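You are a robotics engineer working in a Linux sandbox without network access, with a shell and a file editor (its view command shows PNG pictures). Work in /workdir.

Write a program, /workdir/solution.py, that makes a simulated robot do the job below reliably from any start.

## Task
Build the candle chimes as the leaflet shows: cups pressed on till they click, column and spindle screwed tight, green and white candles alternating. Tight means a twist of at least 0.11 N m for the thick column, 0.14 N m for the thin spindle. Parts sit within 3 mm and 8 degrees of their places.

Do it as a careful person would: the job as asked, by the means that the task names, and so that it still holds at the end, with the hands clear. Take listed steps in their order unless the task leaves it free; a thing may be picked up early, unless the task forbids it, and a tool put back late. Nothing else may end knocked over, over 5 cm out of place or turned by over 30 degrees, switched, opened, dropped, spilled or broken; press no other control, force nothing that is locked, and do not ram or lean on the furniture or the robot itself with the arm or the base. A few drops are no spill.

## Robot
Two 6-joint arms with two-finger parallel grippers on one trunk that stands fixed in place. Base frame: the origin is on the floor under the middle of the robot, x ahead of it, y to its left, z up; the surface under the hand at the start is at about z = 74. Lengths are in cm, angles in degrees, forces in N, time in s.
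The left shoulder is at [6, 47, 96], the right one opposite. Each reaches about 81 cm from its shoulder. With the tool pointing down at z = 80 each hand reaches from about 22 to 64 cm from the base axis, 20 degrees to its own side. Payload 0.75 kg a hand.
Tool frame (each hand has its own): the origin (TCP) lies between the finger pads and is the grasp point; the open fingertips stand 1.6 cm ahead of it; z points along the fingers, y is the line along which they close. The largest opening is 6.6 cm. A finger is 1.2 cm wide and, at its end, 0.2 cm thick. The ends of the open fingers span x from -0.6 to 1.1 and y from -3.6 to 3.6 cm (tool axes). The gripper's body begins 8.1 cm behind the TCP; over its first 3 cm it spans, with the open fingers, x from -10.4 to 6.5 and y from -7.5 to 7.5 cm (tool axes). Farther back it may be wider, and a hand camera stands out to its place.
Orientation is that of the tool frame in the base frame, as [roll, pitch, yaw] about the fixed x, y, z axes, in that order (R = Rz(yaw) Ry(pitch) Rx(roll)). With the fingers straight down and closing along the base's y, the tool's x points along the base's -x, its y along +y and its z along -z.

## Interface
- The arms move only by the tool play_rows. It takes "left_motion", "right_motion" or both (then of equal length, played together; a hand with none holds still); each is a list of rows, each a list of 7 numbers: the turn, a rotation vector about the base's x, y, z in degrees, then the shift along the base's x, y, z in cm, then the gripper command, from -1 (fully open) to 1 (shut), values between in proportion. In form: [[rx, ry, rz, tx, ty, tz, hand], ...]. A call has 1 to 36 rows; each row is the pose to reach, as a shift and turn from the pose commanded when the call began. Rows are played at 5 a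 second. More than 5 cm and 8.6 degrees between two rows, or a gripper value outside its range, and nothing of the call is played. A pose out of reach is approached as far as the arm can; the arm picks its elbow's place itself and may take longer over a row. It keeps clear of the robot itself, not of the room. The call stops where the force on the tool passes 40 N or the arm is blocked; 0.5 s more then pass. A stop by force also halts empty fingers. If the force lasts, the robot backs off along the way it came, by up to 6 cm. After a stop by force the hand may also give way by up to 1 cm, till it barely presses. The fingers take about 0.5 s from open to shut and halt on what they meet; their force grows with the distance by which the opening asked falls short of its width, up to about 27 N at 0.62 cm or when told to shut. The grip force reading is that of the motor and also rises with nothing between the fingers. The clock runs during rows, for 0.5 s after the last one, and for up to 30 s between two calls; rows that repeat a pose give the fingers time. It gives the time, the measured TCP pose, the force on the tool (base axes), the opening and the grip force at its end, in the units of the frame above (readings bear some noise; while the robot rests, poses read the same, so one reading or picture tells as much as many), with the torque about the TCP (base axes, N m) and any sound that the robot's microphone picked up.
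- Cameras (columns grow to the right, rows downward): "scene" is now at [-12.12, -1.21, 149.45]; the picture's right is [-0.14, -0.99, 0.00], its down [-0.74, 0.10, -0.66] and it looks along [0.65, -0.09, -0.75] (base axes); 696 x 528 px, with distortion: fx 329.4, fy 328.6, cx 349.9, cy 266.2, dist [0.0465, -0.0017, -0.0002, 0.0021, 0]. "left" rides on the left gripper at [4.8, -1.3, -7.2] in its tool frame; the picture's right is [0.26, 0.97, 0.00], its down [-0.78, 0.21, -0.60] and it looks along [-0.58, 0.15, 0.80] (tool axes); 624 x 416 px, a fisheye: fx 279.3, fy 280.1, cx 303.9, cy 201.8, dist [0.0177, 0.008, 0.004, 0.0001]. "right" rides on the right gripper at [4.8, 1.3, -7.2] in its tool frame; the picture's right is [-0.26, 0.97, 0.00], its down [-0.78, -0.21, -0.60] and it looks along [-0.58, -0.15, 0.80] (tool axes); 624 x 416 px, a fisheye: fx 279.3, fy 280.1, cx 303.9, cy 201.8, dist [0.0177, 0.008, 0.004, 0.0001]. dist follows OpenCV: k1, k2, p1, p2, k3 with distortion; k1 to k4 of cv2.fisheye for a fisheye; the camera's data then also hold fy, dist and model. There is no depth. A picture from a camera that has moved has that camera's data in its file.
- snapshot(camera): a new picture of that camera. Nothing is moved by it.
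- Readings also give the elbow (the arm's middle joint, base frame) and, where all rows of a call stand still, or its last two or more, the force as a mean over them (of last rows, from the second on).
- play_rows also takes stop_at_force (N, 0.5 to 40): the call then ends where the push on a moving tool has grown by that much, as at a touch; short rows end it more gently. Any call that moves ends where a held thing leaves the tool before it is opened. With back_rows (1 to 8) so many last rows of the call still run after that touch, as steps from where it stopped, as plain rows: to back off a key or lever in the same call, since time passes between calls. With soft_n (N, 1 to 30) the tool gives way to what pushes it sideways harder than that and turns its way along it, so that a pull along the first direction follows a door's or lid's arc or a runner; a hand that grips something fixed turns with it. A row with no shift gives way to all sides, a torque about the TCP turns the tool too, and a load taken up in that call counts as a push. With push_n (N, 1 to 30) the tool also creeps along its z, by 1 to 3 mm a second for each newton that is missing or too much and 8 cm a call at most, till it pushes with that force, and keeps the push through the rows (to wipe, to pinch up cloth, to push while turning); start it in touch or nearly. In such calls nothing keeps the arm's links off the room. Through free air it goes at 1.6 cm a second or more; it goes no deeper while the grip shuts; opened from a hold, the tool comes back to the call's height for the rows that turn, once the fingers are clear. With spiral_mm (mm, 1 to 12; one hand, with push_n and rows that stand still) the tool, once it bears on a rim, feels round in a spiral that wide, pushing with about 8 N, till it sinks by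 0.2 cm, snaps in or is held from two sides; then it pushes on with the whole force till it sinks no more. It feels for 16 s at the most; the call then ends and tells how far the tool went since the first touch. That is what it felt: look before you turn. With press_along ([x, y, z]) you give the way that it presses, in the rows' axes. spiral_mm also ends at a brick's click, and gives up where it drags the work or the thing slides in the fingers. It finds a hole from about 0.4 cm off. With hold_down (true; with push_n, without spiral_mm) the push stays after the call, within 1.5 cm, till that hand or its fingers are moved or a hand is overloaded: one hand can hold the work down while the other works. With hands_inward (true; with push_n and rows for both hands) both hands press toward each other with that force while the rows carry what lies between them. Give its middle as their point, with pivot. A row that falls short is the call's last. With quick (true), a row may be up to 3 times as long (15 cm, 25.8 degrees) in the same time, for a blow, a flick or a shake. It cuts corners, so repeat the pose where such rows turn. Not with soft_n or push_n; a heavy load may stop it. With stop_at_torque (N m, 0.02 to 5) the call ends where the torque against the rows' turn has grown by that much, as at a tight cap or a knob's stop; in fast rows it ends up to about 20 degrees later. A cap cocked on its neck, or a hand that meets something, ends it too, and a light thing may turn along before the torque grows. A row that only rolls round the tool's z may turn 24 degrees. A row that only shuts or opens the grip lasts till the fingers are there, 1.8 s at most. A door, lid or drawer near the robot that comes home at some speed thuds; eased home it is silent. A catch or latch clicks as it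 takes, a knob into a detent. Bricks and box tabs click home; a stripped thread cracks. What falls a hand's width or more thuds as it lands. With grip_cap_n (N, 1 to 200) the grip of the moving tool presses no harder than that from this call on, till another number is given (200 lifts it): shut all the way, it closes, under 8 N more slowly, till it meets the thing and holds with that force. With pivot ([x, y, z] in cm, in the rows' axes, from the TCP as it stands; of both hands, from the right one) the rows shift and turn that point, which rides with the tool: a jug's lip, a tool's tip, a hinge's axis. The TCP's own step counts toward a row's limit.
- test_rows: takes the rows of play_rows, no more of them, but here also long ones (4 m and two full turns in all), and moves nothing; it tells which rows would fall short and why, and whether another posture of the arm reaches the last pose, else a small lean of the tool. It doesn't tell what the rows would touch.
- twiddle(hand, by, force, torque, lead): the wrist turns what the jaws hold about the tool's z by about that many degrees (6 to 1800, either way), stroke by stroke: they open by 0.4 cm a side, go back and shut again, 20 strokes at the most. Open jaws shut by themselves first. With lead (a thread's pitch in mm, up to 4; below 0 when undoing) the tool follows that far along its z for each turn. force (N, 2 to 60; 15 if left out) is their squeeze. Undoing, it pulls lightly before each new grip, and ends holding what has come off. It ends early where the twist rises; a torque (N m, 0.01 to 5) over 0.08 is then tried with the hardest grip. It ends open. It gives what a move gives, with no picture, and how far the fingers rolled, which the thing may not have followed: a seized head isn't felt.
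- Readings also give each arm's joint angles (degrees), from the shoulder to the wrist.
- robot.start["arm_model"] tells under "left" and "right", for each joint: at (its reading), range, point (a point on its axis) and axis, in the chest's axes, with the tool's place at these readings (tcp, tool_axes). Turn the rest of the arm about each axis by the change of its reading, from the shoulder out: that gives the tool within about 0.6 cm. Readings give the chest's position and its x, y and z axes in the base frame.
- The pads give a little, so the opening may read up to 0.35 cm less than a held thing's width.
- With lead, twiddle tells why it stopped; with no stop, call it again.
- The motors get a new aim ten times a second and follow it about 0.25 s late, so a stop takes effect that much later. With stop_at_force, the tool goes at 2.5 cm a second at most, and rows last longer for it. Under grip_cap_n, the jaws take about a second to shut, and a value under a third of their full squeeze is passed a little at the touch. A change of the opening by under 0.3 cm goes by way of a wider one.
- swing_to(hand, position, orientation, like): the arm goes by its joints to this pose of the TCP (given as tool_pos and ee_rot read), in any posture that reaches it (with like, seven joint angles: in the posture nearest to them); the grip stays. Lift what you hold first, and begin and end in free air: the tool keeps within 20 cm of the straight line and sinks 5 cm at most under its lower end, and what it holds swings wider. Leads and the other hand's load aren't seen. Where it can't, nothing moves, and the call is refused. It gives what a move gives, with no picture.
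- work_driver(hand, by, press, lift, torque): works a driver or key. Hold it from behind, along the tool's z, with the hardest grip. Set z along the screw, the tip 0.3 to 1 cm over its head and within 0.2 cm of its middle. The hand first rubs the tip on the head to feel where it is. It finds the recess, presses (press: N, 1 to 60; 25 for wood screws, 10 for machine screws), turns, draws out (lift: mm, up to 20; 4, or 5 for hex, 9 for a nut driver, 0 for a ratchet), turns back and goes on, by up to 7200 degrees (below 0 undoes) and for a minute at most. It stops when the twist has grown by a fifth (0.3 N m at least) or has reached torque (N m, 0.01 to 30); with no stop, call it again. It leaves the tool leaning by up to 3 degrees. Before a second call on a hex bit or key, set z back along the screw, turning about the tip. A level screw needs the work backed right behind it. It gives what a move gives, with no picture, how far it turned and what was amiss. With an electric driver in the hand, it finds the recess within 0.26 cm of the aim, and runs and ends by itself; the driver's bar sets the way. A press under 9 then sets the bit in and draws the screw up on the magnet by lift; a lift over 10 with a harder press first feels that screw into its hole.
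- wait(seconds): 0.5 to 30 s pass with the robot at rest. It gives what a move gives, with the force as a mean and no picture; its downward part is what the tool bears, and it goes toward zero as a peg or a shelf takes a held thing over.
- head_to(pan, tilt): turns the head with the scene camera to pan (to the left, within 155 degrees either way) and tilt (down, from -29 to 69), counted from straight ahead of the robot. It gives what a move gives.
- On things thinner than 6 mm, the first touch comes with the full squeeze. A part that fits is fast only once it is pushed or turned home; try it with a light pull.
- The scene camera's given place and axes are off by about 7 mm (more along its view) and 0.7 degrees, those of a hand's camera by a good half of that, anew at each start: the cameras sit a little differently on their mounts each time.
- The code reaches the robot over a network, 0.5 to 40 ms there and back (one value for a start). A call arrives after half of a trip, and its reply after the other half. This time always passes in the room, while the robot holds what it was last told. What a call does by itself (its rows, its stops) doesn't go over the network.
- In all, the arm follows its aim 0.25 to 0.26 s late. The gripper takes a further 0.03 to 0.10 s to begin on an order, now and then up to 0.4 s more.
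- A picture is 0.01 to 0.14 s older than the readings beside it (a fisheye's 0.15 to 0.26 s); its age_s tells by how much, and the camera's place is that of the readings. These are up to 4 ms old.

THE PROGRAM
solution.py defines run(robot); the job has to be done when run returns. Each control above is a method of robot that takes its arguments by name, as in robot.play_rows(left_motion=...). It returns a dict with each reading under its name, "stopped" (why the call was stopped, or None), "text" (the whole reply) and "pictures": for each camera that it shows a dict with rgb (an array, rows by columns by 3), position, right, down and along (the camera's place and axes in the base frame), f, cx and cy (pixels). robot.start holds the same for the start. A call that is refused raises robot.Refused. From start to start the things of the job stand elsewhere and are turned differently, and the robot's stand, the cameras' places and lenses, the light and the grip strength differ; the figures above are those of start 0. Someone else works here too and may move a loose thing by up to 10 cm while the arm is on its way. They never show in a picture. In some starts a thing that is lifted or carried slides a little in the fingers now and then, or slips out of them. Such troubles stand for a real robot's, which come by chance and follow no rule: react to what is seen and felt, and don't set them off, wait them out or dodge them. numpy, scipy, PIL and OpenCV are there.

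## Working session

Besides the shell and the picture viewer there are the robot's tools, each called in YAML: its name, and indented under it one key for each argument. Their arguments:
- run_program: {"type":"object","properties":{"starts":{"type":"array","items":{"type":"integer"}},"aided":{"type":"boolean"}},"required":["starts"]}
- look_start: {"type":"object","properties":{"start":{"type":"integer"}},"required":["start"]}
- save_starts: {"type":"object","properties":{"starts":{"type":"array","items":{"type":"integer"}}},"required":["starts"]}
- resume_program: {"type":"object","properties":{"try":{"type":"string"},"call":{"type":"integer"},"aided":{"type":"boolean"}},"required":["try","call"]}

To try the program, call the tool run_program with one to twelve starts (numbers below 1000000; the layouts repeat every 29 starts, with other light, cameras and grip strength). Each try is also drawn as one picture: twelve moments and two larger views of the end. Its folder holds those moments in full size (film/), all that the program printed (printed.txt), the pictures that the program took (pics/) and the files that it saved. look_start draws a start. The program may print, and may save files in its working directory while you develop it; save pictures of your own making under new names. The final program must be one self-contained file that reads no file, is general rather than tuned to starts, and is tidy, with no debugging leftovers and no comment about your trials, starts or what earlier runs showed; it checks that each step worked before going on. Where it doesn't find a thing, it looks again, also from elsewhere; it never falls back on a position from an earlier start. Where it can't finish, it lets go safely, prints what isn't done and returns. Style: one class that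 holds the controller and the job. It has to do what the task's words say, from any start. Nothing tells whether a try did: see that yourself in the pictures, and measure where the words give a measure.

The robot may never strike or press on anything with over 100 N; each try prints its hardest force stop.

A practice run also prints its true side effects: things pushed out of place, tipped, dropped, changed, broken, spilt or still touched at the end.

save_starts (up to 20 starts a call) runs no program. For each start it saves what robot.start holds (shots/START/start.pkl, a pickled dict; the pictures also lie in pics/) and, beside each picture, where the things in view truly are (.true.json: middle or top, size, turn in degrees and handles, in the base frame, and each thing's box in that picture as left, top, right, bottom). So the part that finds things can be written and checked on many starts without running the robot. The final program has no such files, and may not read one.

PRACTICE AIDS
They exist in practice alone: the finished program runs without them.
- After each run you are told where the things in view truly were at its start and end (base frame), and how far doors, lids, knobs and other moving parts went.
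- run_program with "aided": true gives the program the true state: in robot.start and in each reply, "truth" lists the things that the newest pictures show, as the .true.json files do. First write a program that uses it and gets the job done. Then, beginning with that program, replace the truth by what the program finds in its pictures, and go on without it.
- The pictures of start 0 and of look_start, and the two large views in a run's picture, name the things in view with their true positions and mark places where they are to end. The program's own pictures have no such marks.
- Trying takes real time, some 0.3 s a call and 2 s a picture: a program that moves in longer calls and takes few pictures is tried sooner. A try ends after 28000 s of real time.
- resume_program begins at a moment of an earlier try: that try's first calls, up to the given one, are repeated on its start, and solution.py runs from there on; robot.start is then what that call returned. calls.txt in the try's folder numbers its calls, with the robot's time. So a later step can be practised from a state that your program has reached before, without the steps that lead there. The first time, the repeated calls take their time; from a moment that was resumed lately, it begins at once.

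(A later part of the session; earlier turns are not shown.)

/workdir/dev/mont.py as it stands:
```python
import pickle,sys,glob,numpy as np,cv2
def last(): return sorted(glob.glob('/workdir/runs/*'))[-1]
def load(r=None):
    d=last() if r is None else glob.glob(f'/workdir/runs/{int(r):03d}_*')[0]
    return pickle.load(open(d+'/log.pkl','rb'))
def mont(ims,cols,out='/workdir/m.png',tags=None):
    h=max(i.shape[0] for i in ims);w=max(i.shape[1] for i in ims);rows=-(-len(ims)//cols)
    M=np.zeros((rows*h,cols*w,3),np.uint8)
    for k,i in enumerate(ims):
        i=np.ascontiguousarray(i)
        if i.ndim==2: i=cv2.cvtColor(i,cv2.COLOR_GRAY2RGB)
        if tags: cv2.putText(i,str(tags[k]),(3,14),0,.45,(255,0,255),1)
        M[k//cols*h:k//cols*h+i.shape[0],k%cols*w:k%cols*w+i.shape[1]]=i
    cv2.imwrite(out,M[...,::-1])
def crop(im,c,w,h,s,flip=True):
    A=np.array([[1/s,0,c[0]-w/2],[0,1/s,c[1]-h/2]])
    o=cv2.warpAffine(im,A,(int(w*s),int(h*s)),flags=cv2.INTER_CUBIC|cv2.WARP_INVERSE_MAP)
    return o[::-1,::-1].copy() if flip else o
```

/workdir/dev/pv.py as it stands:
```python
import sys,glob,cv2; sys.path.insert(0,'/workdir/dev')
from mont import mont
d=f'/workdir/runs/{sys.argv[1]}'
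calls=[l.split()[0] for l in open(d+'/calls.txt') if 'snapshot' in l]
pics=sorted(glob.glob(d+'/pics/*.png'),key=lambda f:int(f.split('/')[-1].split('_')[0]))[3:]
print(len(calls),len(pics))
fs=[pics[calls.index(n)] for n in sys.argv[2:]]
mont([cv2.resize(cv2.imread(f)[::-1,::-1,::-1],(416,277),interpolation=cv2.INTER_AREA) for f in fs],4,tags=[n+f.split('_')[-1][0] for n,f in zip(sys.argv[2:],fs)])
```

run_program:
  starts: [520002,520003,520004,520005,520006,520007,520008,520009,520010,520011,520012,520013]

```text
start 520002: the program ran to its end; ended at 1045 s after 610 calls; force stops 0; side effects: none; picture: runs/070_start520002/film.png
truly, at the start (base frame, cm): chimes foot middle [48.6, -13.2, 75.1], turned 98.0 degrees; green chime candle middle [55.5, 19.4, 77.6], turned -104.0 degrees; white chime candle middle [54.4, 14.6, 77.6], turned -104.0 degrees; green chime candle middle [53.2, 9.7, 77.6], turned -104.0 degrees; white chime candle middle [52.0, 4.9, 77.6], turned -104.0 degrees; bell bar middle [32.1, -4.1, 74.9], turned -16.0 degrees; bell middle [33.4, -41.4, 75.3], turned -126.0 degrees; bell middle [46.3, -42.7, 75.3], turned -77.0 degrees; fan wheel middle [41.4, -62.6, 75.7], turned -141.0 degrees; clover striker middle [58.9, -32.4, 79.0], turned -106.0 degrees; clover striker middle [57.2, -38.2, 79.0], turned -106.0 degrees; candle cup middle [34.7, -12.7, 75.4], turned -113.0 degrees; candle cup middle [61.7, -9.9, 75.4], turned -163.0 degrees; candle cup middle [36.3, 12.2, 75.4], turned 113.0 degrees; candle cup middle [31.0, 22.5, 75.4], turned -160.0 degrees; thick column middle [50.7, 34.3, 77.8], turned 103.0 degrees
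truly, at the end (base frame, cm): chimes foot middle [33.6, 1.0, 75.1], turned 97.0 degrees; green chime candle middle [29.5, 4.2, 79.2], turned 8.0 degrees; white chime candle middle [36.9, 5.2, 79.2], turned 67.0 degrees; green chime candle middle [37.8, -2.2, 79.2], turned 128.0 degrees; white chime candle middle [30.4, -3.2, 79.2], turned -69.0 degrees; bell bar middle [33.6, 1.1, 82.5], turned -80.0 degrees; bell middle [34.4, -3.4, 83.6], turned -175.0 degrees; bell middle [32.9, 5.6, 83.6], turned 128.0 degrees; fan wheel middle [33.6, 1.0, 90.3], turned 6.0 degrees; clover striker middle [40.4, 1.7, 87.8], turned -83.0 degrees; clover striker middle [26.7, 0.3, 87.8], turned -85.0 degrees; candle cup middle [30.4, -3.1, 76.2], turned -107.0 degrees; candle cup middle [36.9, 5.1, 76.2], turned -120.0 degrees; candle cup middle [37.7, -2.2, 76.2], turned 61.0 degrees; candle cup middle [29.5, 4.2, 76.2], turned 178.0 degrees; thick column middle [33.6, 1.0, 79.2], turned -149.0 degrees
Trying again: cup 3 is not where it was.
The chimes are built.

start 520003: the program ran to its end; ended at 1084 s after 610 calls; force stops 0; side effects: none; picture: runs/070_start520003/film.png
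truly, at the start (base frame, cm): chimes foot middle [40.5, -6.4, 75.1], turned -117.0 degrees; green chime candle middle [44.5, 24.9, 77.6], turned -92.0 degrees; white chime candle middle [44.3, 19.9, 77.6], turned -92.0 degrees; green chime candle middle [44.2, 14.9, 77.6], turned -92.0 degrees; white chime candle middle [44.1, 9.9, 77.6], turned -92.0 degrees; bell bar middle [58.0, -37.5, 74.9], turned -152.0 degrees; bell middle [31.3, -23.3, 75.3], turned 131.0 degrees; bell middle [25.4, -9.6, 75.3], turned 129.0 degrees; fan wheel middle [43.1, -48.0, 75.7], turned -174.0 degrees; clover striker middle [49.9, -22.8, 79.0], turned -57.0 degrees; clover striker middle [53.1, -28.0, 79.0], turned -57.0 degrees; candle cup middle [36.1, 29.3, 75.4], turned -106.0 degrees; candle cup middle [28.8, 15.8, 75.4], turned 3.0 degrees; candle cup middle [58.6, -5.7, 75.4], turned 57.0 degrees; candle cup middle [52.2, 16.5, 75.4], turned -13.0 degrees; thick column middle [25.1, 0.7, 77.8], turned 102.0 degrees
truly, at the end (base frame, cm): chimes foot middle [30.7, 2.5, 75.1], turned -119.0 degrees; green chime candle middle [35.8, 4.0, 79.2], turned 61.0 degrees; white chime candle middle [29.3, 7.5, 79.2], turned -164.0 degrees; green chime candle middle [25.7, 1.1, 79.2], turned -74.0 degrees; white chime candle middle [32.2, -2.6, 79.2], turned -104.0 degrees; bell bar middle [30.7, 2.5, 82.5], turned -26.0 degrees; bell middle [26.6, 4.5, 83.6], turned 17.0 degrees; bell middle [34.7, 0.6, 83.6], turned 104.0 degrees; fan wheel middle [30.7, 2.5, 90.3], turned -119.0 degrees; clover striker middle [27.3, -3.6, 87.8], turned -30.0 degrees; clover striker middle [34.2, 8.5, 87.8], turned -29.0 degrees; candle cup middle [29.3, 7.5, 76.2], turned -130.0 degrees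; candle cup middle [32.2, -2.5, 76.2], turned -20.0 degrees; candle cup middle [35.8, 3.9, 76.2], turned 142.0 degrees; candle cup middle [25.7, 1.1, 76.2], turned -118.0 degrees; thick column middle [30.7, 2.5, 79.2], turned -20.0 degrees
Trying again: cup 4 is not where it was.
The chimes are built.

start 520004: the program ran to its end; ended at 1130 s after 655 calls; force stops 0; side effects: none; picture: runs/070_start520004/film.png
truly, at the start (base frame, cm): chimes foot middle [56.6, -8.0, 75.1], turned 6.0 degrees; green chime candle middle [59.2, 24.0, 77.6], turned -67.0 degrees; white chime candle middle [61.2, 19.4, 77.6], turned -67.0 degrees; green chime candle middle [63.2, 14.8, 77.6], turned -67.0 degrees; white chime candle middle [65.2, 10.2, 77.6], turned -67.0 degrees; bell bar middle [44.0, -21.1, 75.8], turned -78.0 degrees; bell middle [29.4, -18.1, 75.3], turned 15.0 degrees; bell middle [42.6, -4.3, 75.3], turned 88.0 degrees; fan wheel middle [50.1, -45.9, 75.7], turned 60.0 degrees; clover striker middle [63.6, -21.3, 79.0], turned -107.0 degrees; clover striker middle [61.8, -27.2, 79.0], turned -107.0 degrees; candle cup middle [35.7, 17.0, 75.4], turned 129.0 degrees; candle cup middle [38.5, 26.0, 75.4], turned -13.0 degrees; candle cup middle [34.6, -24.2, 75.4], turned -18.0 degrees; candle cup middle [53.9, 33.7, 75.4], turned 15.0 degrees; thick column middle [29.4, 27.2, 77.8], turned 154.0 degrees
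truly, at the end (base frame, cm): chimes foot middle [32.3, 1.8, 75.1], turned 2.0 degrees; green chime candle middle [28.4, 5.3, 79.2], turned -12.0 degrees; white chime candle middle [35.8, 5.7, 79.2], turned 138.0 degrees; green chime candle middle [36.1, -1.8, 79.2], turned -162.0 degrees; white chime candle middle [28.7, -2.0, 79.2], turned -58.0 degrees; bell bar middle [32.2, 1.8, 82.5], turned -84.0 degrees; bell middle [32.7, -2.7, 83.6], turned 21.0 degrees; bell middle [31.8, 6.2, 83.6], turned 21.0 degrees; fan wheel middle [32.2, 1.8, 90.3], turned 0.0 degrees; clover striker middle [25.2, 1.8, 87.8], turned -90.0 degrees; clover striker middle [39.0, 1.9, 87.8], turned -88.0 degrees; candle cup middle [36.1, -1.7, 76.2], turned 57.0 degrees; candle cup middle [28.4, 5.4, 76.2], turned -37.0 degrees; candle cup middle [28.7, -2.0, 76.2], turned 0.0 degrees; candle cup middle [35.8, 5.7, 76.2], turned -35.0 degrees; thick column middle [32.3, 1.8, 79.2], turned -24.0 degrees
Trying again: cup 2 has left the fingers.
Trying again: bell 2 or its seat has shifted.
Trying again: bell 2 or its seat has shifted.
The chimes are built.

start 520005: the program ran to its end; ended at 1016 s after 577 calls; force stops 0; side effects: none; picture: runs/070_start520005/film.png
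truly, at the start (base frame, cm): chimes foot middle [41.1, -3.5, 75.1], turned 180.0 degrees; green chime candle middle [55.3, 25.2, 77.6], turned -88.0 degrees; white chime candle middle [55.4, 20.2, 77.6], turned -88.0 degrees; green chime candle middle [55.6, 15.2, 77.6], turned -88.0 degrees; white chime candle middle [55.7, 10.2, 77.6], turned -88.0 degrees; bell bar middle [41.6, -19.5, 76.1], turned 107.0 degrees; bell middle [60.1, -35.2, 75.3], turned 142.0 degrees; bell middle [34.5, -36.1, 75.3], turned -123.0 degrees; fan wheel middle [48.4, -54.1, 75.7], turned 22.0 degrees; clover striker middle [49.8, -26.2, 79.0], turned -73.0 degrees; clover striker middle [51.4, -32.1, 79.0], turned -73.0 degrees; candle cup middle [40.6, -31.0, 75.4], turned 169.0 degrees; candle cup middle [47.1, 15.8, 75.4], turned -36.0 degrees; candle cup middle [65.5, 9.4, 75.4], turned -61.0 degrees; candle cup middle [54.1, 0.6, 75.4], turned 71.0 degrees; thick column middle [37.5, 16.2, 77.8], turned 89.0 degrees
truly, at the end (base frame, cm): chimes foot middle [32.8, 2.6, 75.1], turned 174.0 degrees; green chime candle middle [29.5, 6.6, 79.2], turned 23.0 degrees; white chime candle middle [36.9, 5.9, 79.2], turned 69.0 degrees; green chime candle middle [36.2, -1.4, 79.2], turned 129.0 degrees; white chime candle middle [28.7, -0.8, 79.2], turned -66.0 degrees; bell bar middle [32.9, 2.6, 82.5], turned 87.0 degrees; bell middle [33.1, 7.0, 83.6], turned 156.0 degrees; bell middle [32.7, -1.9, 83.6], turned 26.0 degrees; fan wheel middle [32.8, 2.6, 90.3], turned 171.0 degrees; clover striker middle [39.6, 1.5, 87.8], turned -97.0 degrees; clover striker middle [26.1, 3.6, 87.8], turned -98.0 degrees; candle cup middle [36.9, 5.9, 76.2], turned 101.0 degrees; candle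 cup middle [36.1, -1.5, 76.2], turned -55.0 degrees; candle cup middle [29.5, 6.6, 76.2], turned -137.0 degrees; candle cup middle [28.8, -0.7, 76.2], turned -146.0 degrees; thick column middle [32.8, 2.6, 79.2], turned -34.0 degrees
The chimes are built.

start 520006: the program ran to its end; ended at 912 s after 530 calls; force stops 0; side effects: none; picture: runs/070_start520006/film.png
truly, at the start (base frame, cm): chimes foot middle [37.2, 5.0, 75.1], turned -83.0 degrees; green chime candle middle [57.7, 30.4, 77.6], turned -84.0 degrees; white chime candle middle [58.2, 25.4, 77.6], turned -84.0 degrees; green chime candle middle [58.7, 20.5, 77.6], turned -84.0 degrees; white chime candle middle [59.2, 15.5, 77.6], turned -84.0 degrees; bell bar middle [59.5, 1.9, 74.9], turned 68.0 degrees; bell middle [33.6, -34.0, 75.3], turned -4.0 degrees; bell middle [52.3, -2.0, 75.3], turned -123.0 degrees; fan wheel middle [47.0, -31.3, 75.7], turned 156.0 degrees; clover striker middle [47.0, -12.0, 79.0], turned -89.0 degrees; clover striker middle [47.0, -18.1, 79.0], turned -89.0 degrees; candle cup middle [49.9, 10.7, 75.4], turned 101.0 degrees; candle cup middle [29.1, 45.0, 75.4], turned 172.0 degrees; candle cup middle [42.8, 19.5, 75.4], turned -133.0 degrees; candle cup middle [41.3, 46.9, 75.4], turned -10.0 degrees; thick column middle [34.5, 41.6, 77.8], turned 10.0 degrees
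truly, at the end (base frame, cm): chimes foot middle [31.1, 2.0, 75.1], turned -86.0 degrees; green chime candle middle [35.0, -1.4, 79.2], turned 65.0 degrees; white chime candle middle [27.6, -1.9, 79.2], turned -11.0 degrees; green chime candle middle [27.1, 5.4, 79.2], turned -11.0 degrees; white chime candle middle [34.5, 5.9, 79.2], turned 123.0 degrees; bell bar middle [31.1, 2.1, 82.5], turned 97.0 degrees; bell middle [30.6, 6.6, 83.6], turned -161.0 degrees; bell middle [31.6, -2.4, 83.6], turned -56.0 degrees; fan wheel middle [31.1, 2.0, 90.3], turned -177.0 degrees; clover striker middle [38.0, 2.3, 87.8], turned -85.0 degrees; clover striker middle [24.2, 1.6, 87.8], turned -86.0 degrees; candle cup middle [27.1, 5.5, 76.2], turned 34.0 degrees; candle cup middle [35.0, -1.4, 76.2], turned 162.0 degrees; candle cup middle [34.5, 6.0, 76.2], turned -170.0 degrees; candle cup middle [27.6, -1.9, 76.2], turned -79.0 degrees; thick column middle [31.1, 2.0, 79.2], turned 146.0 degrees
The chimes are built.

start 520007: the program ran to its end; ended at 1041 s after 579 calls; force stops 0; side effects: none; picture: runs/070_start520007/film.png
truly, at the start (base frame, cm): chimes foot middle [43.6, -18.9, 75.1], turned -2.0 degrees; green chime candle middle [52.6, 20.0, 77.6], turned -62.0 degrees; white chime candle middle [55.0, 15.6, 77.6], turned -62.0 degrees; green chime candle middle [57.4, 11.2, 77.6], turned -62.0 degrees; white chime candle middle [59.7, 6.8, 77.6], turned -62.0 degrees; bell bar middle [35.1, -53.8, 74.9], turned -140.0 degrees; bell middle [36.7, -34.9, 75.3], turned 87.0 degrees; bell middle [29.2, -25.0, 75.3], turned 96.0 degrees; fan wheel middle [62.6, -57.7, 75.7], turned -95.0 degrees; clover striker middle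 [61.8, -34.9, 79.0], turned -117.0 degrees; clover striker middle [59.0, -40.3, 79.0], turned -117.0 degrees; candle cup middle [56.4, -16.0, 75.4], turned 78.0 degrees; candle cup middle [37.5, 22.4, 75.4], turned 77.0 degrees; candle cup middle [56.4, -24.1, 75.4], turned -139.0 degrees; candle cup middle [31.6, -5.5, 75.4], turned -59.0 degrees; thick column middle [39.2, -2.3, 77.8], turned 63.0 degrees
truly, at the end (base frame, cm): chimes foot middle [35.6, 3.7, 75.1], turned -7.0 degrees; green chime candle middle [32.4, 7.8, 79.2], turned 52.0 degrees; white chime candle middle [31.4, 0.5, 79.2], turned -7.0 degrees; green chime candle middle [38.9, -0.4, 79.2], turned -172.0 degrees; white chime candle middle [39.8, 6.9, 79.2], turned 173.0 degrees; bell bar middle [35.6, 3.7, 82.5], turned 86.0 degrees; bell middle [35.4, -0.7, 83.6], turned 128.0 degrees; bell middle [36.0, 8.2, 83.6], turned 123.0 degrees; fan wheel middle [35.6, 3.7, 90.3], turned -7.0 degrees; clover striker middle [42.4, 2.9, 87.8], turned -96.0 degrees; clover striker middle [28.7, 4.5, 87.8], turned -98.0 degrees; candle cup middle [38.8, -0.4, 76.2], turned 102.0 degrees; candle cup middle [31.5, 0.5, 76.2], turned 61.0 degrees; candle cup middle [39.8, 6.9, 76.2], turned -105.0 degrees; candle cup middle [32.4, 7.9, 76.2], turned -165.0 degrees; thick column middle [35.6, 3.7, 79.2], turned -156.0 degrees
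The chimes are built.

start 520008: the program ran to its end; ended at 1161 s after 672 calls; force stops 0; side effects: none; picture: runs/070_start520008/film.png
truly, at the start (base frame, cm): chimes foot middle [46.4, -7.4, 75.1], turned 83.0 degrees; green chime candle middle [60.2, 29.9, 77.6], turned -122.0 degrees; white chime candle middle [57.6, 25.7, 77.6], turned -122.0 degrees; green chime candle middle [54.9, 21.4, 77.6], turned -122.0 degrees; white chime candle middle [52.3, 17.1, 77.6], turned -122.0 degrees; bell bar middle [66.4, -40.6, 74.9], turned 63.0 degrees; bell middle [59.5, -11.4, 75.3], turned 73.0 degrees; bell middle [33.4, -31.1, 75.3], turned 7.0 degrees; fan wheel middle [47.7, -44.7, 75.7], turned -123.0 degrees; clover striker middle [57.2, -20.4, 79.0], turned -99.0 degrees; clover striker middle [56.2, -26.4, 79.0], turned -99.0 degrees; candle cup middle [41.0, 35.4, 75.4], turned -4.0 degrees; candle cup middle [52.0, 6.1, 75.4], turned -31.0 degrees; candle cup middle [33.9, -4.0, 75.4], turned 159.0 degrees; candle cup middle [53.2, 39.5, 75.4], turned 25.0 degrees; thick column middle [42.9, 15.1, 77.8], turned -98.0 degrees
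truly, at the end (base frame, cm): chimes foot middle [38.2, 5.6, 75.1], turned 83.0 degrees; green chime candle middle [35.0, 9.7, 79.2], turned -38.0 degrees; white chime candle middle [42.3, 8.8, 79.2], turned 53.0 degrees; green chime candle middle [41.5, 1.4, 79.2], turned 128.0 degrees; white chime candle middle [34.1, 2.3, 79.2], turned -37.0 degrees; bell bar middle [38.3, 5.6, 82.5], turned 87.0 degrees; bell middle [38.1, 1.1, 83.6], turned 146.0 degrees; bell middle [38.6, 10.0, 83.6], turned 4.0 degrees; fan wheel middle [38.2, 5.5, 90.3], turned 173.0 degrees; clover striker middle [31.3, 6.3, 87.8], turned -97.0 degrees; clover striker middle [45.1, 4.7, 87.8], turned -94.0 degrees; candle cup middle [42.4, 8.8, 76.2], turned -23.0 degrees; candle cup middle [41.5, 1.5, 76.2], turned -33.0 degrees; candle cup middle [34.1, 2.3, 76.2], turned 151.0 degrees; candle cup middle [35.0, 9.7, 76.2], turned -11.0 degrees; thick column middle [38.2, 5.6, 79.2], turned -24.0 degrees
Trying again: bell 2 has not gone onto its seat.
Trying again: bell 2 has not gone onto its seat.
Trying again: bell 2 has not gone onto its seat.
The chimes are built.

start 520009: the program ran to its end; ended at 1032 s after 597 calls; force stops 0; side effects: none; picture: runs/070_start520009/film.png
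truly, at the start (base frame, cm): chimes foot middle [45.7, -8.5, 75.1], turned -146.0 degrees; green chime candle middle [56.0, 23.6, 77.6], turned -106.0 degrees; white chime candle middle [54.6, 18.8, 77.6], turned -106.0 degrees; green chime candle middle [53.2, 14.0, 77.6], turned -106.0 degrees; white chime candle middle [51.8, 9.2, 77.6], turned -106.0 degrees; bell bar middle [27.1, -33.1, 74.9], turned -167.0 degrees; bell middle [30.3, -16.2, 75.3], turned -97.0 degrees; bell middle [27.7, -24.4, 75.3], turned -1.0 degrees; fan wheel middle [27.4, -48.9, 75.7], turned -127.0 degrees; clover striker middle [50.3, -25.0, 79.0], turned -116.0 degrees; clover striker middle [47.6, -30.5, 79.0], turned -116.0 degrees; candle cup middle [28.6, 27.6, 75.4], turned -17.0 degrees; candle cup middle [23.6, -4.9, 75.4], turned -180.0 degrees; candle cup middle [64.5, 29.4, 75.4], turned -36.0 degrees; candle cup middle [27.8, 11.0, 75.4], turned -140.0 degrees; thick column middle [45.7, 6.1, 77.8], turned -19.0 degrees
truly, at the end (base frame, cm): chimes foot middle [31.3, 0.9, 75.1], turned -151.0 degrees; green chime candle middle [26.3, 2.5, 79.2], turned 29.0 degrees; white chime candle middle [32.9, 5.9, 79.2], turned 73.0 degrees; green chime candle middle [36.4, -0.5, 79.2], turned 105.0 degrees; white chime candle middle [29.8, -4.1, 79.2], turned -91.0 degrees; bell bar middle [31.3, 0.9, 82.5], turned 122.0 degrees; bell middle [28.9, 4.7, 83.6], turned 56.0 degrees; bell middle [33.7, -2.9, 83.6], turned 151.0 degrees; fan wheel middle [31.3, 0.9, 90.3], turned -149.0 degrees; clover striker middle [25.4, -2.6, 87.8], turned -62.0 degrees; clover striker middle [37.3, 4.3, 87.8], turned 119.0 degrees; candle cup middle [26.3, 2.4, 76.2], turned -50.0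 degrees; candle cup middle [29.8, -4.1, 76.2], turned 164.0 degrees; candle cup middle [32.8, 5.9, 76.2], turned -70.0 degrees; candle cup middle [36.3, -0.5, 76.2], turned -98.0 degrees; thick column middle [31.3, 0.9, 79.2], turned 115.0 degrees
Trying again: striker 2 has not gone onto its seat.
Trying again: striker 2 has not gone onto its seat.
Trying again: striker 2 has not gone onto its seat.
The chimes are built.

start 520010: the program ran to its end; ended at 1278 s after 643 calls; force stops 0; side effects: none; picture: runs/070_start520010/film.png
truly, at the start (base frame, cm): chimes foot middle [45.1, -4.8, 75.1], turned -81.0 degrees; green chime candle middle [44.0, 36.3, 77.6], turned -73.0 degrees; white chime candle middle [45.4, 31.5, 77.6], turned -73.0 degrees; green chime candle middle [46.9, 26.7, 77.6], turned -73.0 degrees; white chime candle middle [48.3, 22.0, 77.6], turned -73.0 degrees; bell bar middle [22.1, -34.7, 74.9], turned 86.0 degrees; bell middle [30.8, 0.2, 75.3], turned -106.0 degrees; bell middle [27.8, -6.5, 75.3], turned 176.0 degrees; fan wheel middle [50.0, -43.9, 75.7], turned 14.0 degrees; clover striker middle [48.3, -21.0, 79.0], turned -84.0 degrees; clover striker middle [48.9, -27.1, 79.0], turned -84.0 degrees; candle cup middle [30.9, 7.8, 75.4], turned -69.0 degrees; candle cup middle [38.5, 8.4, 75.4], turned 150.0 degrees; candle cup middle [60.2, 11.5, 75.4], turned 171.0 degrees; candle cup middle [30.1, 27.6, 75.4], turned -78.0 degrees; thick column middle [33.0, 15.5, 77.8], turned -146.0 degrees
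truly, at the end (base frame, cm): chimes foot middle [30.6, 0.0, 75.1], turned -86.0 degrees; green chime candle middle [44.0, 36.3, 77.6], turned -73.0 degrees; white chime candle middle [45.4, 31.5, 77.6], turned -73.0 degrees; green chime candle middle [46.9, 26.7, 77.6], turned -73.0 degrees; white chime candle middle [48.3, 22.0, 77.6], turned -73.0 degrees; bell bar middle [30.6, 0.0, 82.5], turned -84.0 degrees; bell middle [28.5, -20.5, 75.1], turned 15.0 degrees; bell middle [30.1, 4.4, 83.6], turned -152.0 degrees; fan wheel middle [50.0, -43.9, 75.7], turned 14.0 degrees; clover striker middle [48.3, -21.0, 79.0], turned -84.0 degrees; clover striker middle [48.9, -27.1, 79.0], turned -84.0 degrees; candle cup middle [27.2, -3.9, 76.2], turned -18.0 degrees; candle cup middle [34.6, -3.4, 76.2], turned 132.0 degrees; candle cup middle [34.1, 4.0, 76.2], turned 146.0 degrees; candle cup middle [26.7, 3.5, 76.2], turned -64.0 degrees; thick column middle [30.6, 0.0, 79.2], turned -9.0 degrees
Trying again: bell 2 has left the fingers.
Trying again: bell 2 has shifted.
Trying again: bell 2 is not where it was.
Trying again: bell 2 has shifted.
Trying again: bell 2 has shifted.
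Trying again: bell 2 has shifted.
Trying again: bell 2 is not where it was.
Trying again: bell 2 has shifted.
Trying again: bell 2 has shifted.
Trying again: bell 2 has shifted.
Trying again: the right arm was stopped on its way.
Trying again: the right arm was stopped on its way.
Trying again: the right arm was stopped on its way.
Trying again: the right arm was stopped on its way.
Trying again: the right arm was stopped on its way.
Cannot go on: too many mishaps.
Not done: bell 2, candle 1, candle 2, candle 3, candle 4, wheel 1, striker 1, striker 2.

start 520011: the program ran to its end; ended at 982 s after 562 calls; force stops 0; side effects: none; picture: runs/070_start520011/film.png
truly, at the start (base frame, cm): chimes foot middle [49.3, -10.8, 75.1], turned -78.0 degrees; green chime candle middle [57.7, 17.6, 77.6], turned -66.0 degrees; white chime candle middle [59.7, 13.0, 77.6], turned -66.0 degrees; green chime candle middle [61.7, 8.5, 77.6], turned -66.0 degrees; white chime candle middle [63.7, 3.9, 77.6], turned -66.0 degrees; bell bar middle [34.3, -23.8, 74.9], turned 172.0 degrees; bell middle [44.4, -34.9, 75.3], turned -52.0 degrees; bell middle [30.6, -31.7, 75.3], turned 153.0 degrees; fan wheel middle [50.3, -48.6, 75.7], turned -102.0 degrees; clover striker middle [61.3, -27.2, 79.0], turned -128.0 degrees; clover striker middle [57.5, -32.0, 79.0], turned -128.0 degrees; candle cup middle [29.7, -13.4, 75.4], turned -126.0 degrees; candle cup middle [49.2, 4.7, 75.4], turned -3.0 degrees; candle cup middle [44.7, 21.9, 75.4], turned 32.0 degrees; candle cup middle [60.9, 28.2, 75.4], turned -5.0 degrees; thick column middle [39.4, 11.0, 77.8], turned 132.0 degrees
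truly, at the end (base frame, cm): chimes foot middle [34.5, 2.4, 75.1], turned -78.0 degrees; green chime candle middle [30.1, 5.2, 79.2], turned 12.0 degrees; white chime candle middle [31.6, -2.0, 79.2], turned -33.0 degrees; green chime candle middle [38.9, -0.4, 79.2], turned -168.0 degrees; white chime candle middle [37.4, 6.8, 79.2], turned -168.0 degrees; bell bar middle [34.5, 2.4, 82.5], turned -70.0 degrees; bell middle [36.1, -1.9, 83.6], turned 39.0 degrees; bell middle [33.0, 6.6, 83.6], turned 172.0 degrees; fan wheel middle [34.5, 2.4, 90.3], turned 11.0 degrees; clover striker middle [41.3, 3.7, 87.8], turned -76.0 degrees; clover striker middle [27.7, 1.1, 87.8], turned -78.0 degrees; candle cup middle [31.6, -2.0, 76.2], turned -130.0 degrees; candle cup middle [38.9, -0.4, 76.2], turned -23.0 degrees; candle cup middle [30.1, 5.3, 76.2], turned -1.0 degrees; candle cup middle [37.3, 6.8, 76.2], turned -83.0 degrees; thick column middle [34.5, 2.4, 79.2], turned -54.0 degrees
Trying again: striker 2 has not gone onto its seat.
The chimes are built.

start 520012: the program ran to its end; ended at 996 s after 569 calls; force stops 0; side effects: none; picture: runs/070_start520012/film.png
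truly, at the start (base frame, cm): chimes foot middle [54.2, -5.2, 75.1], turned 17.0 degrees; green chime candle middle [56.9, 31.2, 77.6], turned -93.0 degrees; white chime candle middle [56.7, 26.2, 77.6], turned -93.0 degrees; green chime candle middle [56.4, 21.2, 77.6], turned -93.0 degrees; white chime candle middle [56.2, 16.2, 77.6], turned -93.0 degrees; bell bar middle [31.0, -6.6, 74.9], turned -100.0 degrees; bell middle [58.2, -18.8, 75.3], turned 3.0 degrees; bell middle [37.4, -33.1, 75.3], turned 18.0 degrees; fan wheel middle [42.8, -49.3, 75.7], turned -102.0 degrees; clover striker middle [55.6, -29.3, 79.0], turned -102.0 degrees; clover striker middle [54.3, -35.2, 79.0], turned -102.0 degrees; candle cup middle [37.3, -11.2, 75.4], turned 127.0 degrees; candle cup middle [43.8, 13.0, 75.4], turned -81.0 degrees; candle cup middle [37.2, 27.7, 75.4], turned 138.0 degrees; candle cup middle [40.6, -4.6, 75.4], turned 91.0 degrees; thick column middle [38.4, 19.7, 77.8], turned 125.0 degrees
truly, at the end (base frame, cm): chimes foot middle [32.5, 0.5, 75.1], turned 2.0 degrees; green chime candle middle [28.6, 4.0, 79.2], turned 17.0 degrees; white chime candle middle [36.0, 4.3, 79.2], turned 47.0 degrees; green chime candle middle [36.3, -3.0, 79.2], turned 152.0 degrees; white chime candle middle [28.9, -3.4, 79.2], turned -43.0 degrees; bell bar middle [32.4, 0.6, 82.5], turned 95.0 degrees; bell middle [32.0, 5.0, 83.6], turned -67.0 degrees; bell middle [32.9, -3.8, 83.6], turned 84.0 degrees; fan wheel middle [32.4, 0.5, 90.3], turned 4.0 degrees; clover striker middle [39.3, 0.9, 87.8], turned -85.0 degrees; clover striker middle [25.5, 0.2, 87.8], turned -86.0 degrees; candle cup middle [28.9, -3.3, 76.2], turned 130.0 degrees; candle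 cup middle [36.3, -3.0, 76.2], turned -89.0 degrees; candle cup middle [28.6, 4.1, 76.2], turned 84.0 degrees; candle cup middle [36.0, 4.4, 76.2], turned 95.0 degrees; thick column middle [32.5, 0.5, 79.2], turned -60.0 degrees
The chimes are built.

start 520013: the program ran to its end; ended at 986 s after 571 calls; force stops 0; side effects: none; picture: runs/070_start520013/film.png
truly, at the start (base frame, cm): chimes foot middle [45.1, -2.2, 75.1], turned -164.0 degrees; green chime candle middle [60.0, 34.4, 77.6], turned -105.0 degrees; white chime candle middle [58.7, 29.6, 77.6], turned -105.0 degrees; green chime candle middle [57.4, 24.8, 77.6], turned -105.0 degrees; white chime candle middle [56.1, 19.9, 77.6], turned -105.0 degrees; bell bar middle [33.3, -26.3, 75.6], turned -154.0 degrees; bell middle [30.7, -18.5, 75.3], turned -116.0 degrees; bell middle [30.4, -7.4, 75.3], turned -126.0 degrees; fan wheel middle [63.7, -39.7, 75.7], turned -96.0 degrees; clover striker middle [54.5, -20.5, 79.0], turned -80.0 degrees; clover striker middle [55.5, -26.5, 79.0], turned -80.0 degrees; candle cup middle [37.4, 15.9, 75.4], turned 175.0 degrees; candle cup middle [58.8, -1.8, 75.4], turned -74.0 degrees; candle cup middle [40.3, 28.3, 75.4], turned 67.0 degrees; candle cup middle [30.1, 33.5, 75.4], turned -73.0 degrees; thick column middle [49.3, 33.2, 77.8], turned -109.0 degrees
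truly, at the end (base frame, cm): chimes foot middle [34.5, 2.5, 75.1], turned -162.0 degrees; green chime candle middle [29.9, 4.8, 79.2], turned -25.0 degrees; white chime candle middle [37.0, 7.2, 79.2], turned 48.0 degrees; green chime candle middle [39.2, 0.2, 79.2], turned 93.0 degrees; white chime candle middle [32.2, -2.1, 79.2], turned -56.0 degrees; bell bar middle [34.5, 2.5, 82.5], turned 112.0 degrees; bell middle [36.2, -1.7, 83.6], turned -139.0 degrees; bell middle [32.9, 6.6, 83.6], turned -120.0 degrees; fan wheel middle [34.6, 2.6, 90.3], turned 21.0 degrees; clover striker middle [41.0, 5.0, 87.8], turned -67.0 degrees; clover striker middle [28.1, 0.1, 87.8], turned -69.0 degrees; candle cup middle [32.2, -2.1, 76.2], turned 162.0 degrees; candle cup middle [39.2, 0.2, 76.2], turned -24.0 degrees; candle cup middle [29.9, 4.9, 76.2], turned 42.0 degrees; candle cup middle [36.9, 7.2, 76.2], turned -85.0 degrees; thick column middle [34.5, 2.5, 79.2], turned 10.0 degrees
The chimes are built.
```

```bash
cd /workdir; awk '$2>640 && $4=="snapshot"{printf "%s:%d ",$1,$2}' runs/070_start520010/calls.txt; echo; tail -42 runs/070_start520010/calls.txt | awk '{printf "%s:%s:%s ",$1,$2,substr($4,1,2)}'
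```

```text
370:644 379:658 391:676 400:690 408:703 420:719 432:733 441:747 443:750 446:756 449:772 451:773 458:781 460:784 465:789 467:792 470:794 475:800 477:805 479:808 481:811 483:813 487:817 490:829 492:831 497:837 503:846 505:851 508:864 512:874 515:879 519:884 530:909 532:915 534:920 538:927 540:932 542:937 545:948 547:959 549:964 551:968 553:987 555:993 557:997 560:1018 562:1023 566:1039 568:1058 570:1064 572:1070 574:1076 577:1086 579:1093 581:1104 585:1114 589:1123 594:1137 598:1147 600:1152 602:1157 606:1171 608:1181 610:1193 614:1204 618:1215 
602:1157.2:sn 603:1166.4:pl 604:1167.3:pl 605:1171.2:pl 606:1171.3:sn 607:1181.4:pl 608:1181.4:sn 609:1193.8:pl 610:1193.8:sn 611:1196.4:pl 612:1198.0:pl 613:1204.5:pl 614:1204.5:sn 615:1207.0:pl 616:1208.5:pl 617:1215.2:pl 618:1215.2:sn 619:1217.7:pl 620:1219.2:pl 621:1228.5:pl 622:1229.4:pl 623:1230.9:pl 624:1236.3:sw 625:1238.0:pl 626:1239.0:pl 627:1240.5:pl 628:1246.0:sw 629:1247.7:pl 630:1248.7:pl 631:1250.2:pl 632:1255.9:sw 633:1257.7:pl 634:1258.6:pl 635:1260.2:pl 636:1265.7:sw 637:1267.4:pl 638:1268.4:pl 639:1269.9:pl 640:1270.8:pl 641:1272.3:pl 642:1273.1:sw 643:1278.4:pl 
```

View /workdir/runs/070_start520010/film.png

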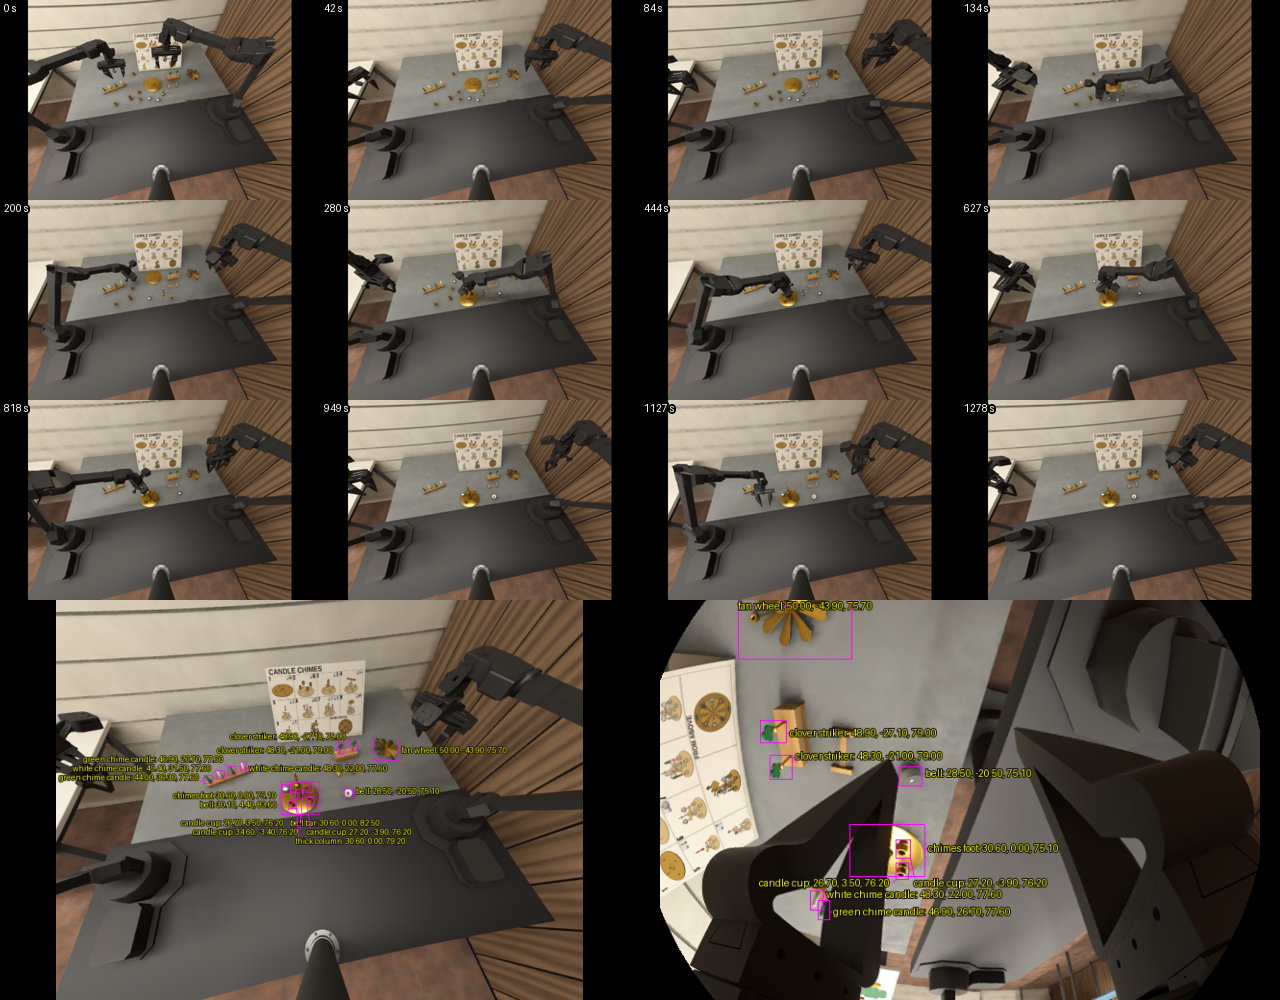

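```bash
cd /workdir; python3 dev/pv.py 070_start520010 530 538 540 542 545 547 549 551 553 555 560 562 566 568 577 581 585 589 602 618
```

```text
165 165
```

View /workdir/m.png

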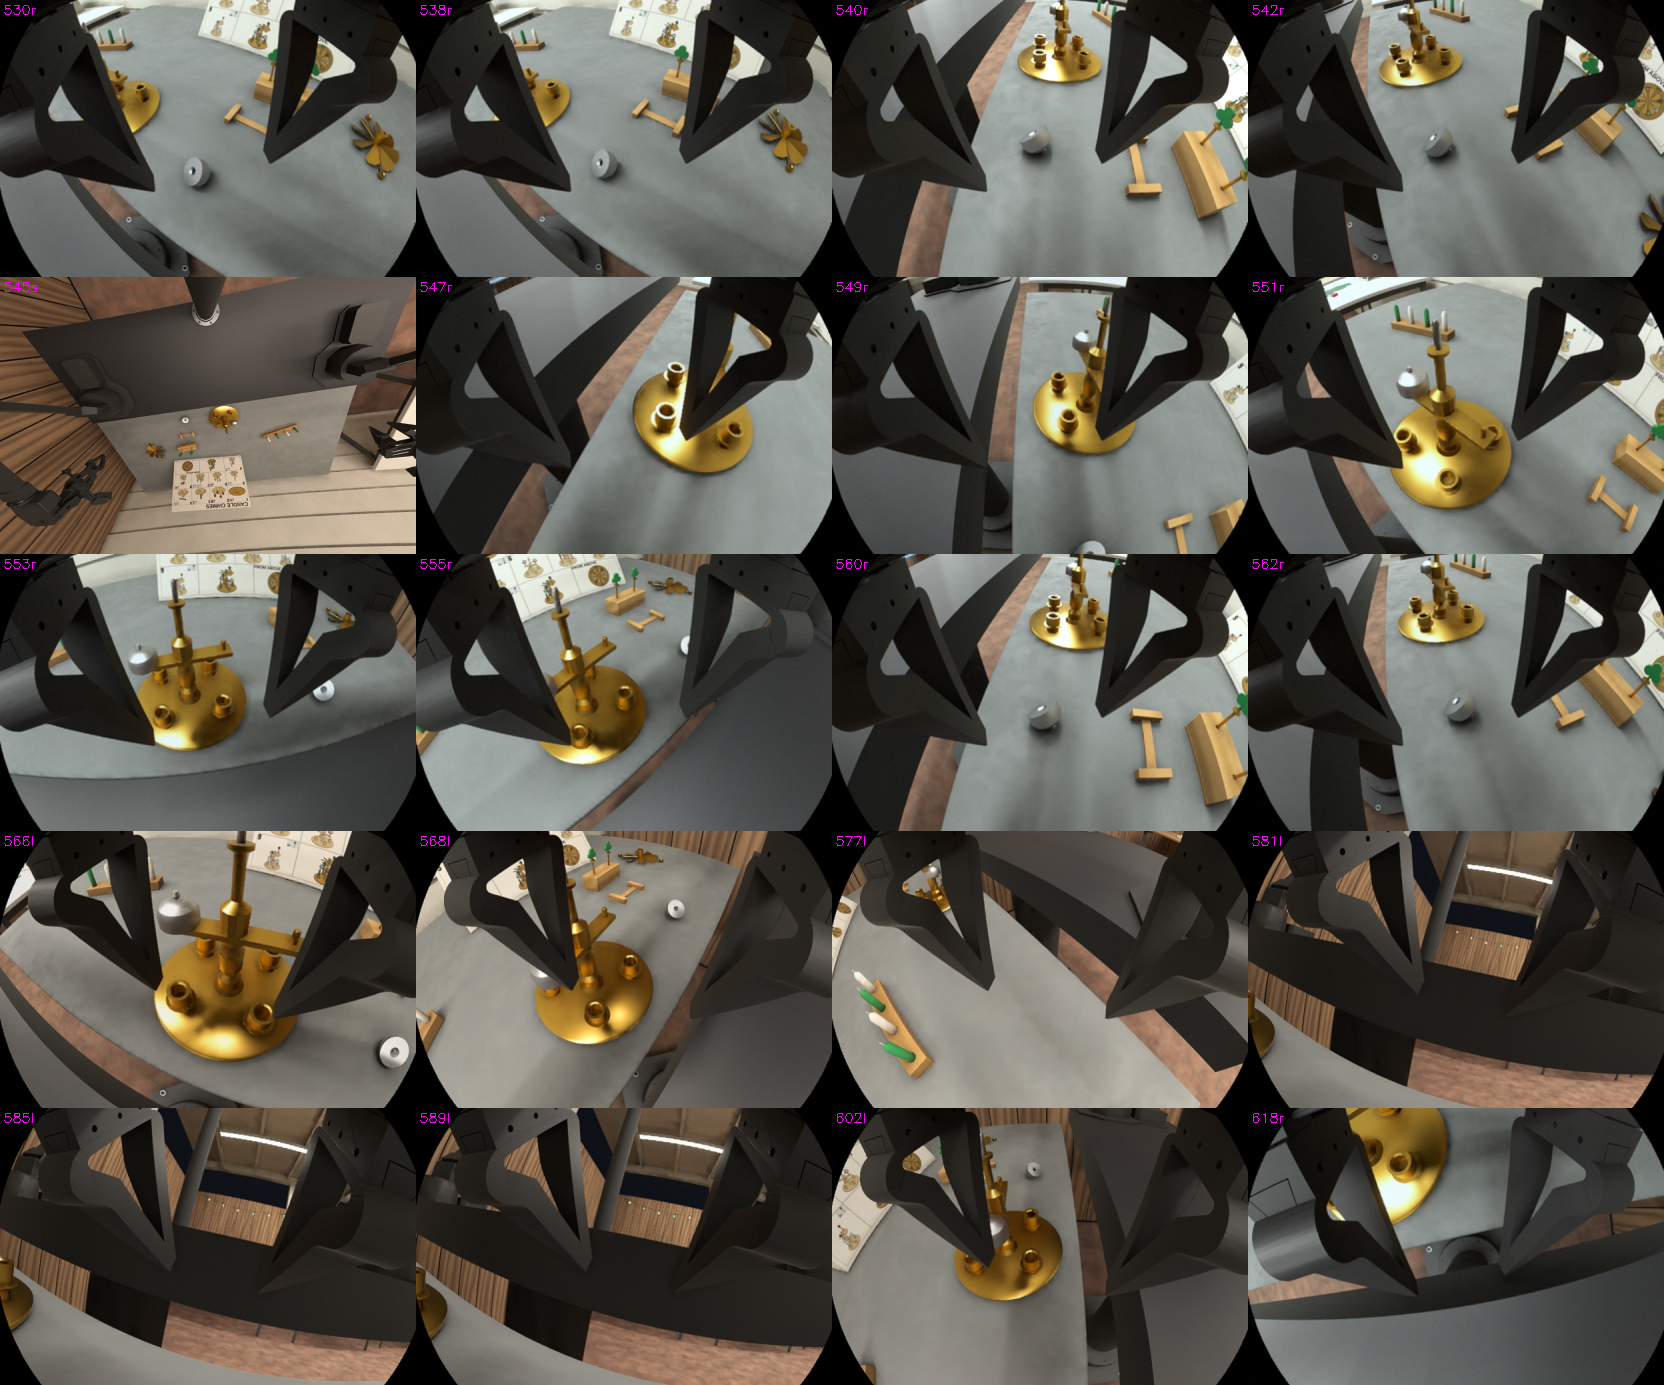

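```bash
cd /workdir; sed -n 135,306p src/a_head.py | grep -vE '^\s*$' | sed -n '60,150p'
```

```text
    hand = 0.7 * (np.sin(slope) * np.cos(wrist) + np.cos(slope) * np.cos(roll) * np.sin(wrist))
    forearm = hand + 3.53 * np.sin(slope)
    return np.array([0, forearm + 6.18 * np.sin(shoulder + 0.196), forearm, 0, hand, 0])
def loft(rings, step=0.22):
    """A solid through rings of corners: points along its edges, and its convex slices."""
    rings = np.array(rings, float)
    nexts, corners = np.roll(rings, -1, 1), rings.shape[1]
    faces = unit(np.cross(nexts[1:] - rings[:-1], rings[1:] - nexts[:-1]))
    start, end, face_a, face_b = (np.concatenate(pair).reshape(-1, 3) for pair in (
        (rings[1:-1], rings[:-1]), (nexts[1:-1], rings[1:]),
        (faces[:-1], faces), (faces[1:], np.roll(faces, 1, 1))))
    count = np.maximum(1, np.round(np.linalg.norm(end - start, axis=1) / step)).astype(int)
    edge = np.repeat(np.arange(len(start)), count)
    along = ((end - start) / count[:, None])[edge]
    place = np.arange(len(edge)) - (np.cumsum(count) - count)[edge] + 0.5
    middles = rings.mean(1)
    axis = unit(np.cross(rings - middles[:, None], nexts - middles[:, None]).sum((0, 1)))
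    sides, slices = np.arange(16) * corners // 16, []
    rising = np.flatnonzero(np.diff(middles @ axis) > 0.01)
    for k in rising:
        normals = faces[k, sides]
        depth = (normals * (rings[k, sides] - middles[k])).sum(1) * (0.975 if corners > 4 else 1)
        slices.append(np.r_[np.c_[normals, normals @ middles[k] + depth - 0.03],
                            [[*axis, axis @ middles[k + 1] - 0.005],
                             [*-axis, -axis @ middles[k] - 0.005]]])
    return dict(points=start[edge] + along * place[:, None], along=along, face_a=face_a[edge],
                face_b=face_b[edge], slices=np.float32(slices).reshape(-1, 18, 4),
                corners=np.concatenate([rings[rising + k][:, sides] for k in (0, 1)], 1))
def lathe(profile, place=np.eye(4), corners=32, step=0.22):
    """A turned solid from (radius, height) pairs."""
    angle = np.arange(corners) * 2 * np.pi / corners
    return loft([carry(place, np.c_[r * np.cos(angle), r * np.sin(angle), np.full(corners, z)])
                 for r, z in profile], step)
def rod(radius, low, high, place, step=0.22):
    return lathe([(0, low), (radius, low), (radius, high), (0, high)], place, 16, step)
def prism(sections, place=np.eye(4), step=0.22):
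    """A solid through rectangles (z, least x, greatest x, least y, greatest y)."""
    rings = np.array([[[a, c, z], [b, c, z], [b, d, z], [a, d, z]] for z, a, b, c, d in sections])
    caps = np.repeat(rings.mean(1, keepdims=True), 4, 1)
    return loft(carry(place, np.r_[caps[:1], rings, caps[-1:]]), step)
def box(length, width, height, place=np.eye(4), step=0.4):
    return prism([(z, -length / 2, length / 2, -width / 2, width / 2) for z in (0, height)],
                 place, step)
def shape(*solids, contrast=5.0, creases=0.5):
    """Joins solids into one shape.
    An edge is half clear where the colour changes by contrast per pixel; creases tells how much
    an inner edge counts beside one on the rim.
    """
    result = SimpleNamespace(**{key: np.concatenate([s[key] for s in solids]) for key in solids[0]})
    result.contrast, result.creases = contrast, creases
    points = result.points
    result.crease = (result.face_a * result.face_b).sum(1) < 0.89
    result.bounds = np.array([points.min(0), points.max(0)])
    result.middle = result.bounds.mean(0)
    result.radius = np.linalg.norm(points - result.middle, axis=1).max()
    result.cloud = points[np.unique(np.round(points / 0.6), axis=0, return_index=True)[1]]
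    return result
def placed(solid, place):
    """A shape moved to a pose, as a solid that can be joined to others."""
    turn = place[:3, :3].T
    normals = solid.slices[..., :3] @ turn
    slices = np.dstack([normals, solid.slices[..., 3] + normals @ place[:3, 3]])
    return dict(points=carry(place, solid.points), corners=carry(place, solid.corners),
                along=solid.along @ turn, face_a=solid.face_a @ turn, face_b=solid.face_b @ turn,
                slices=np.float32(slices))
def stable_rolls(solid):
    """The angles about its x axis at which a shape can rest on the table."""
    centre = np.average(solid.corners.mean(1), 0, np.ptp(solid.corners, axis=1).prod(1))
    heights = [-carry(spin(EX, roll), solid.points - centre)[:, 2].min() for roll in range(-2, 184, 2)]
    return [2 * k for k in range(91) if heights[k + 1] < min(heights[k], heights[k + 2])]
```

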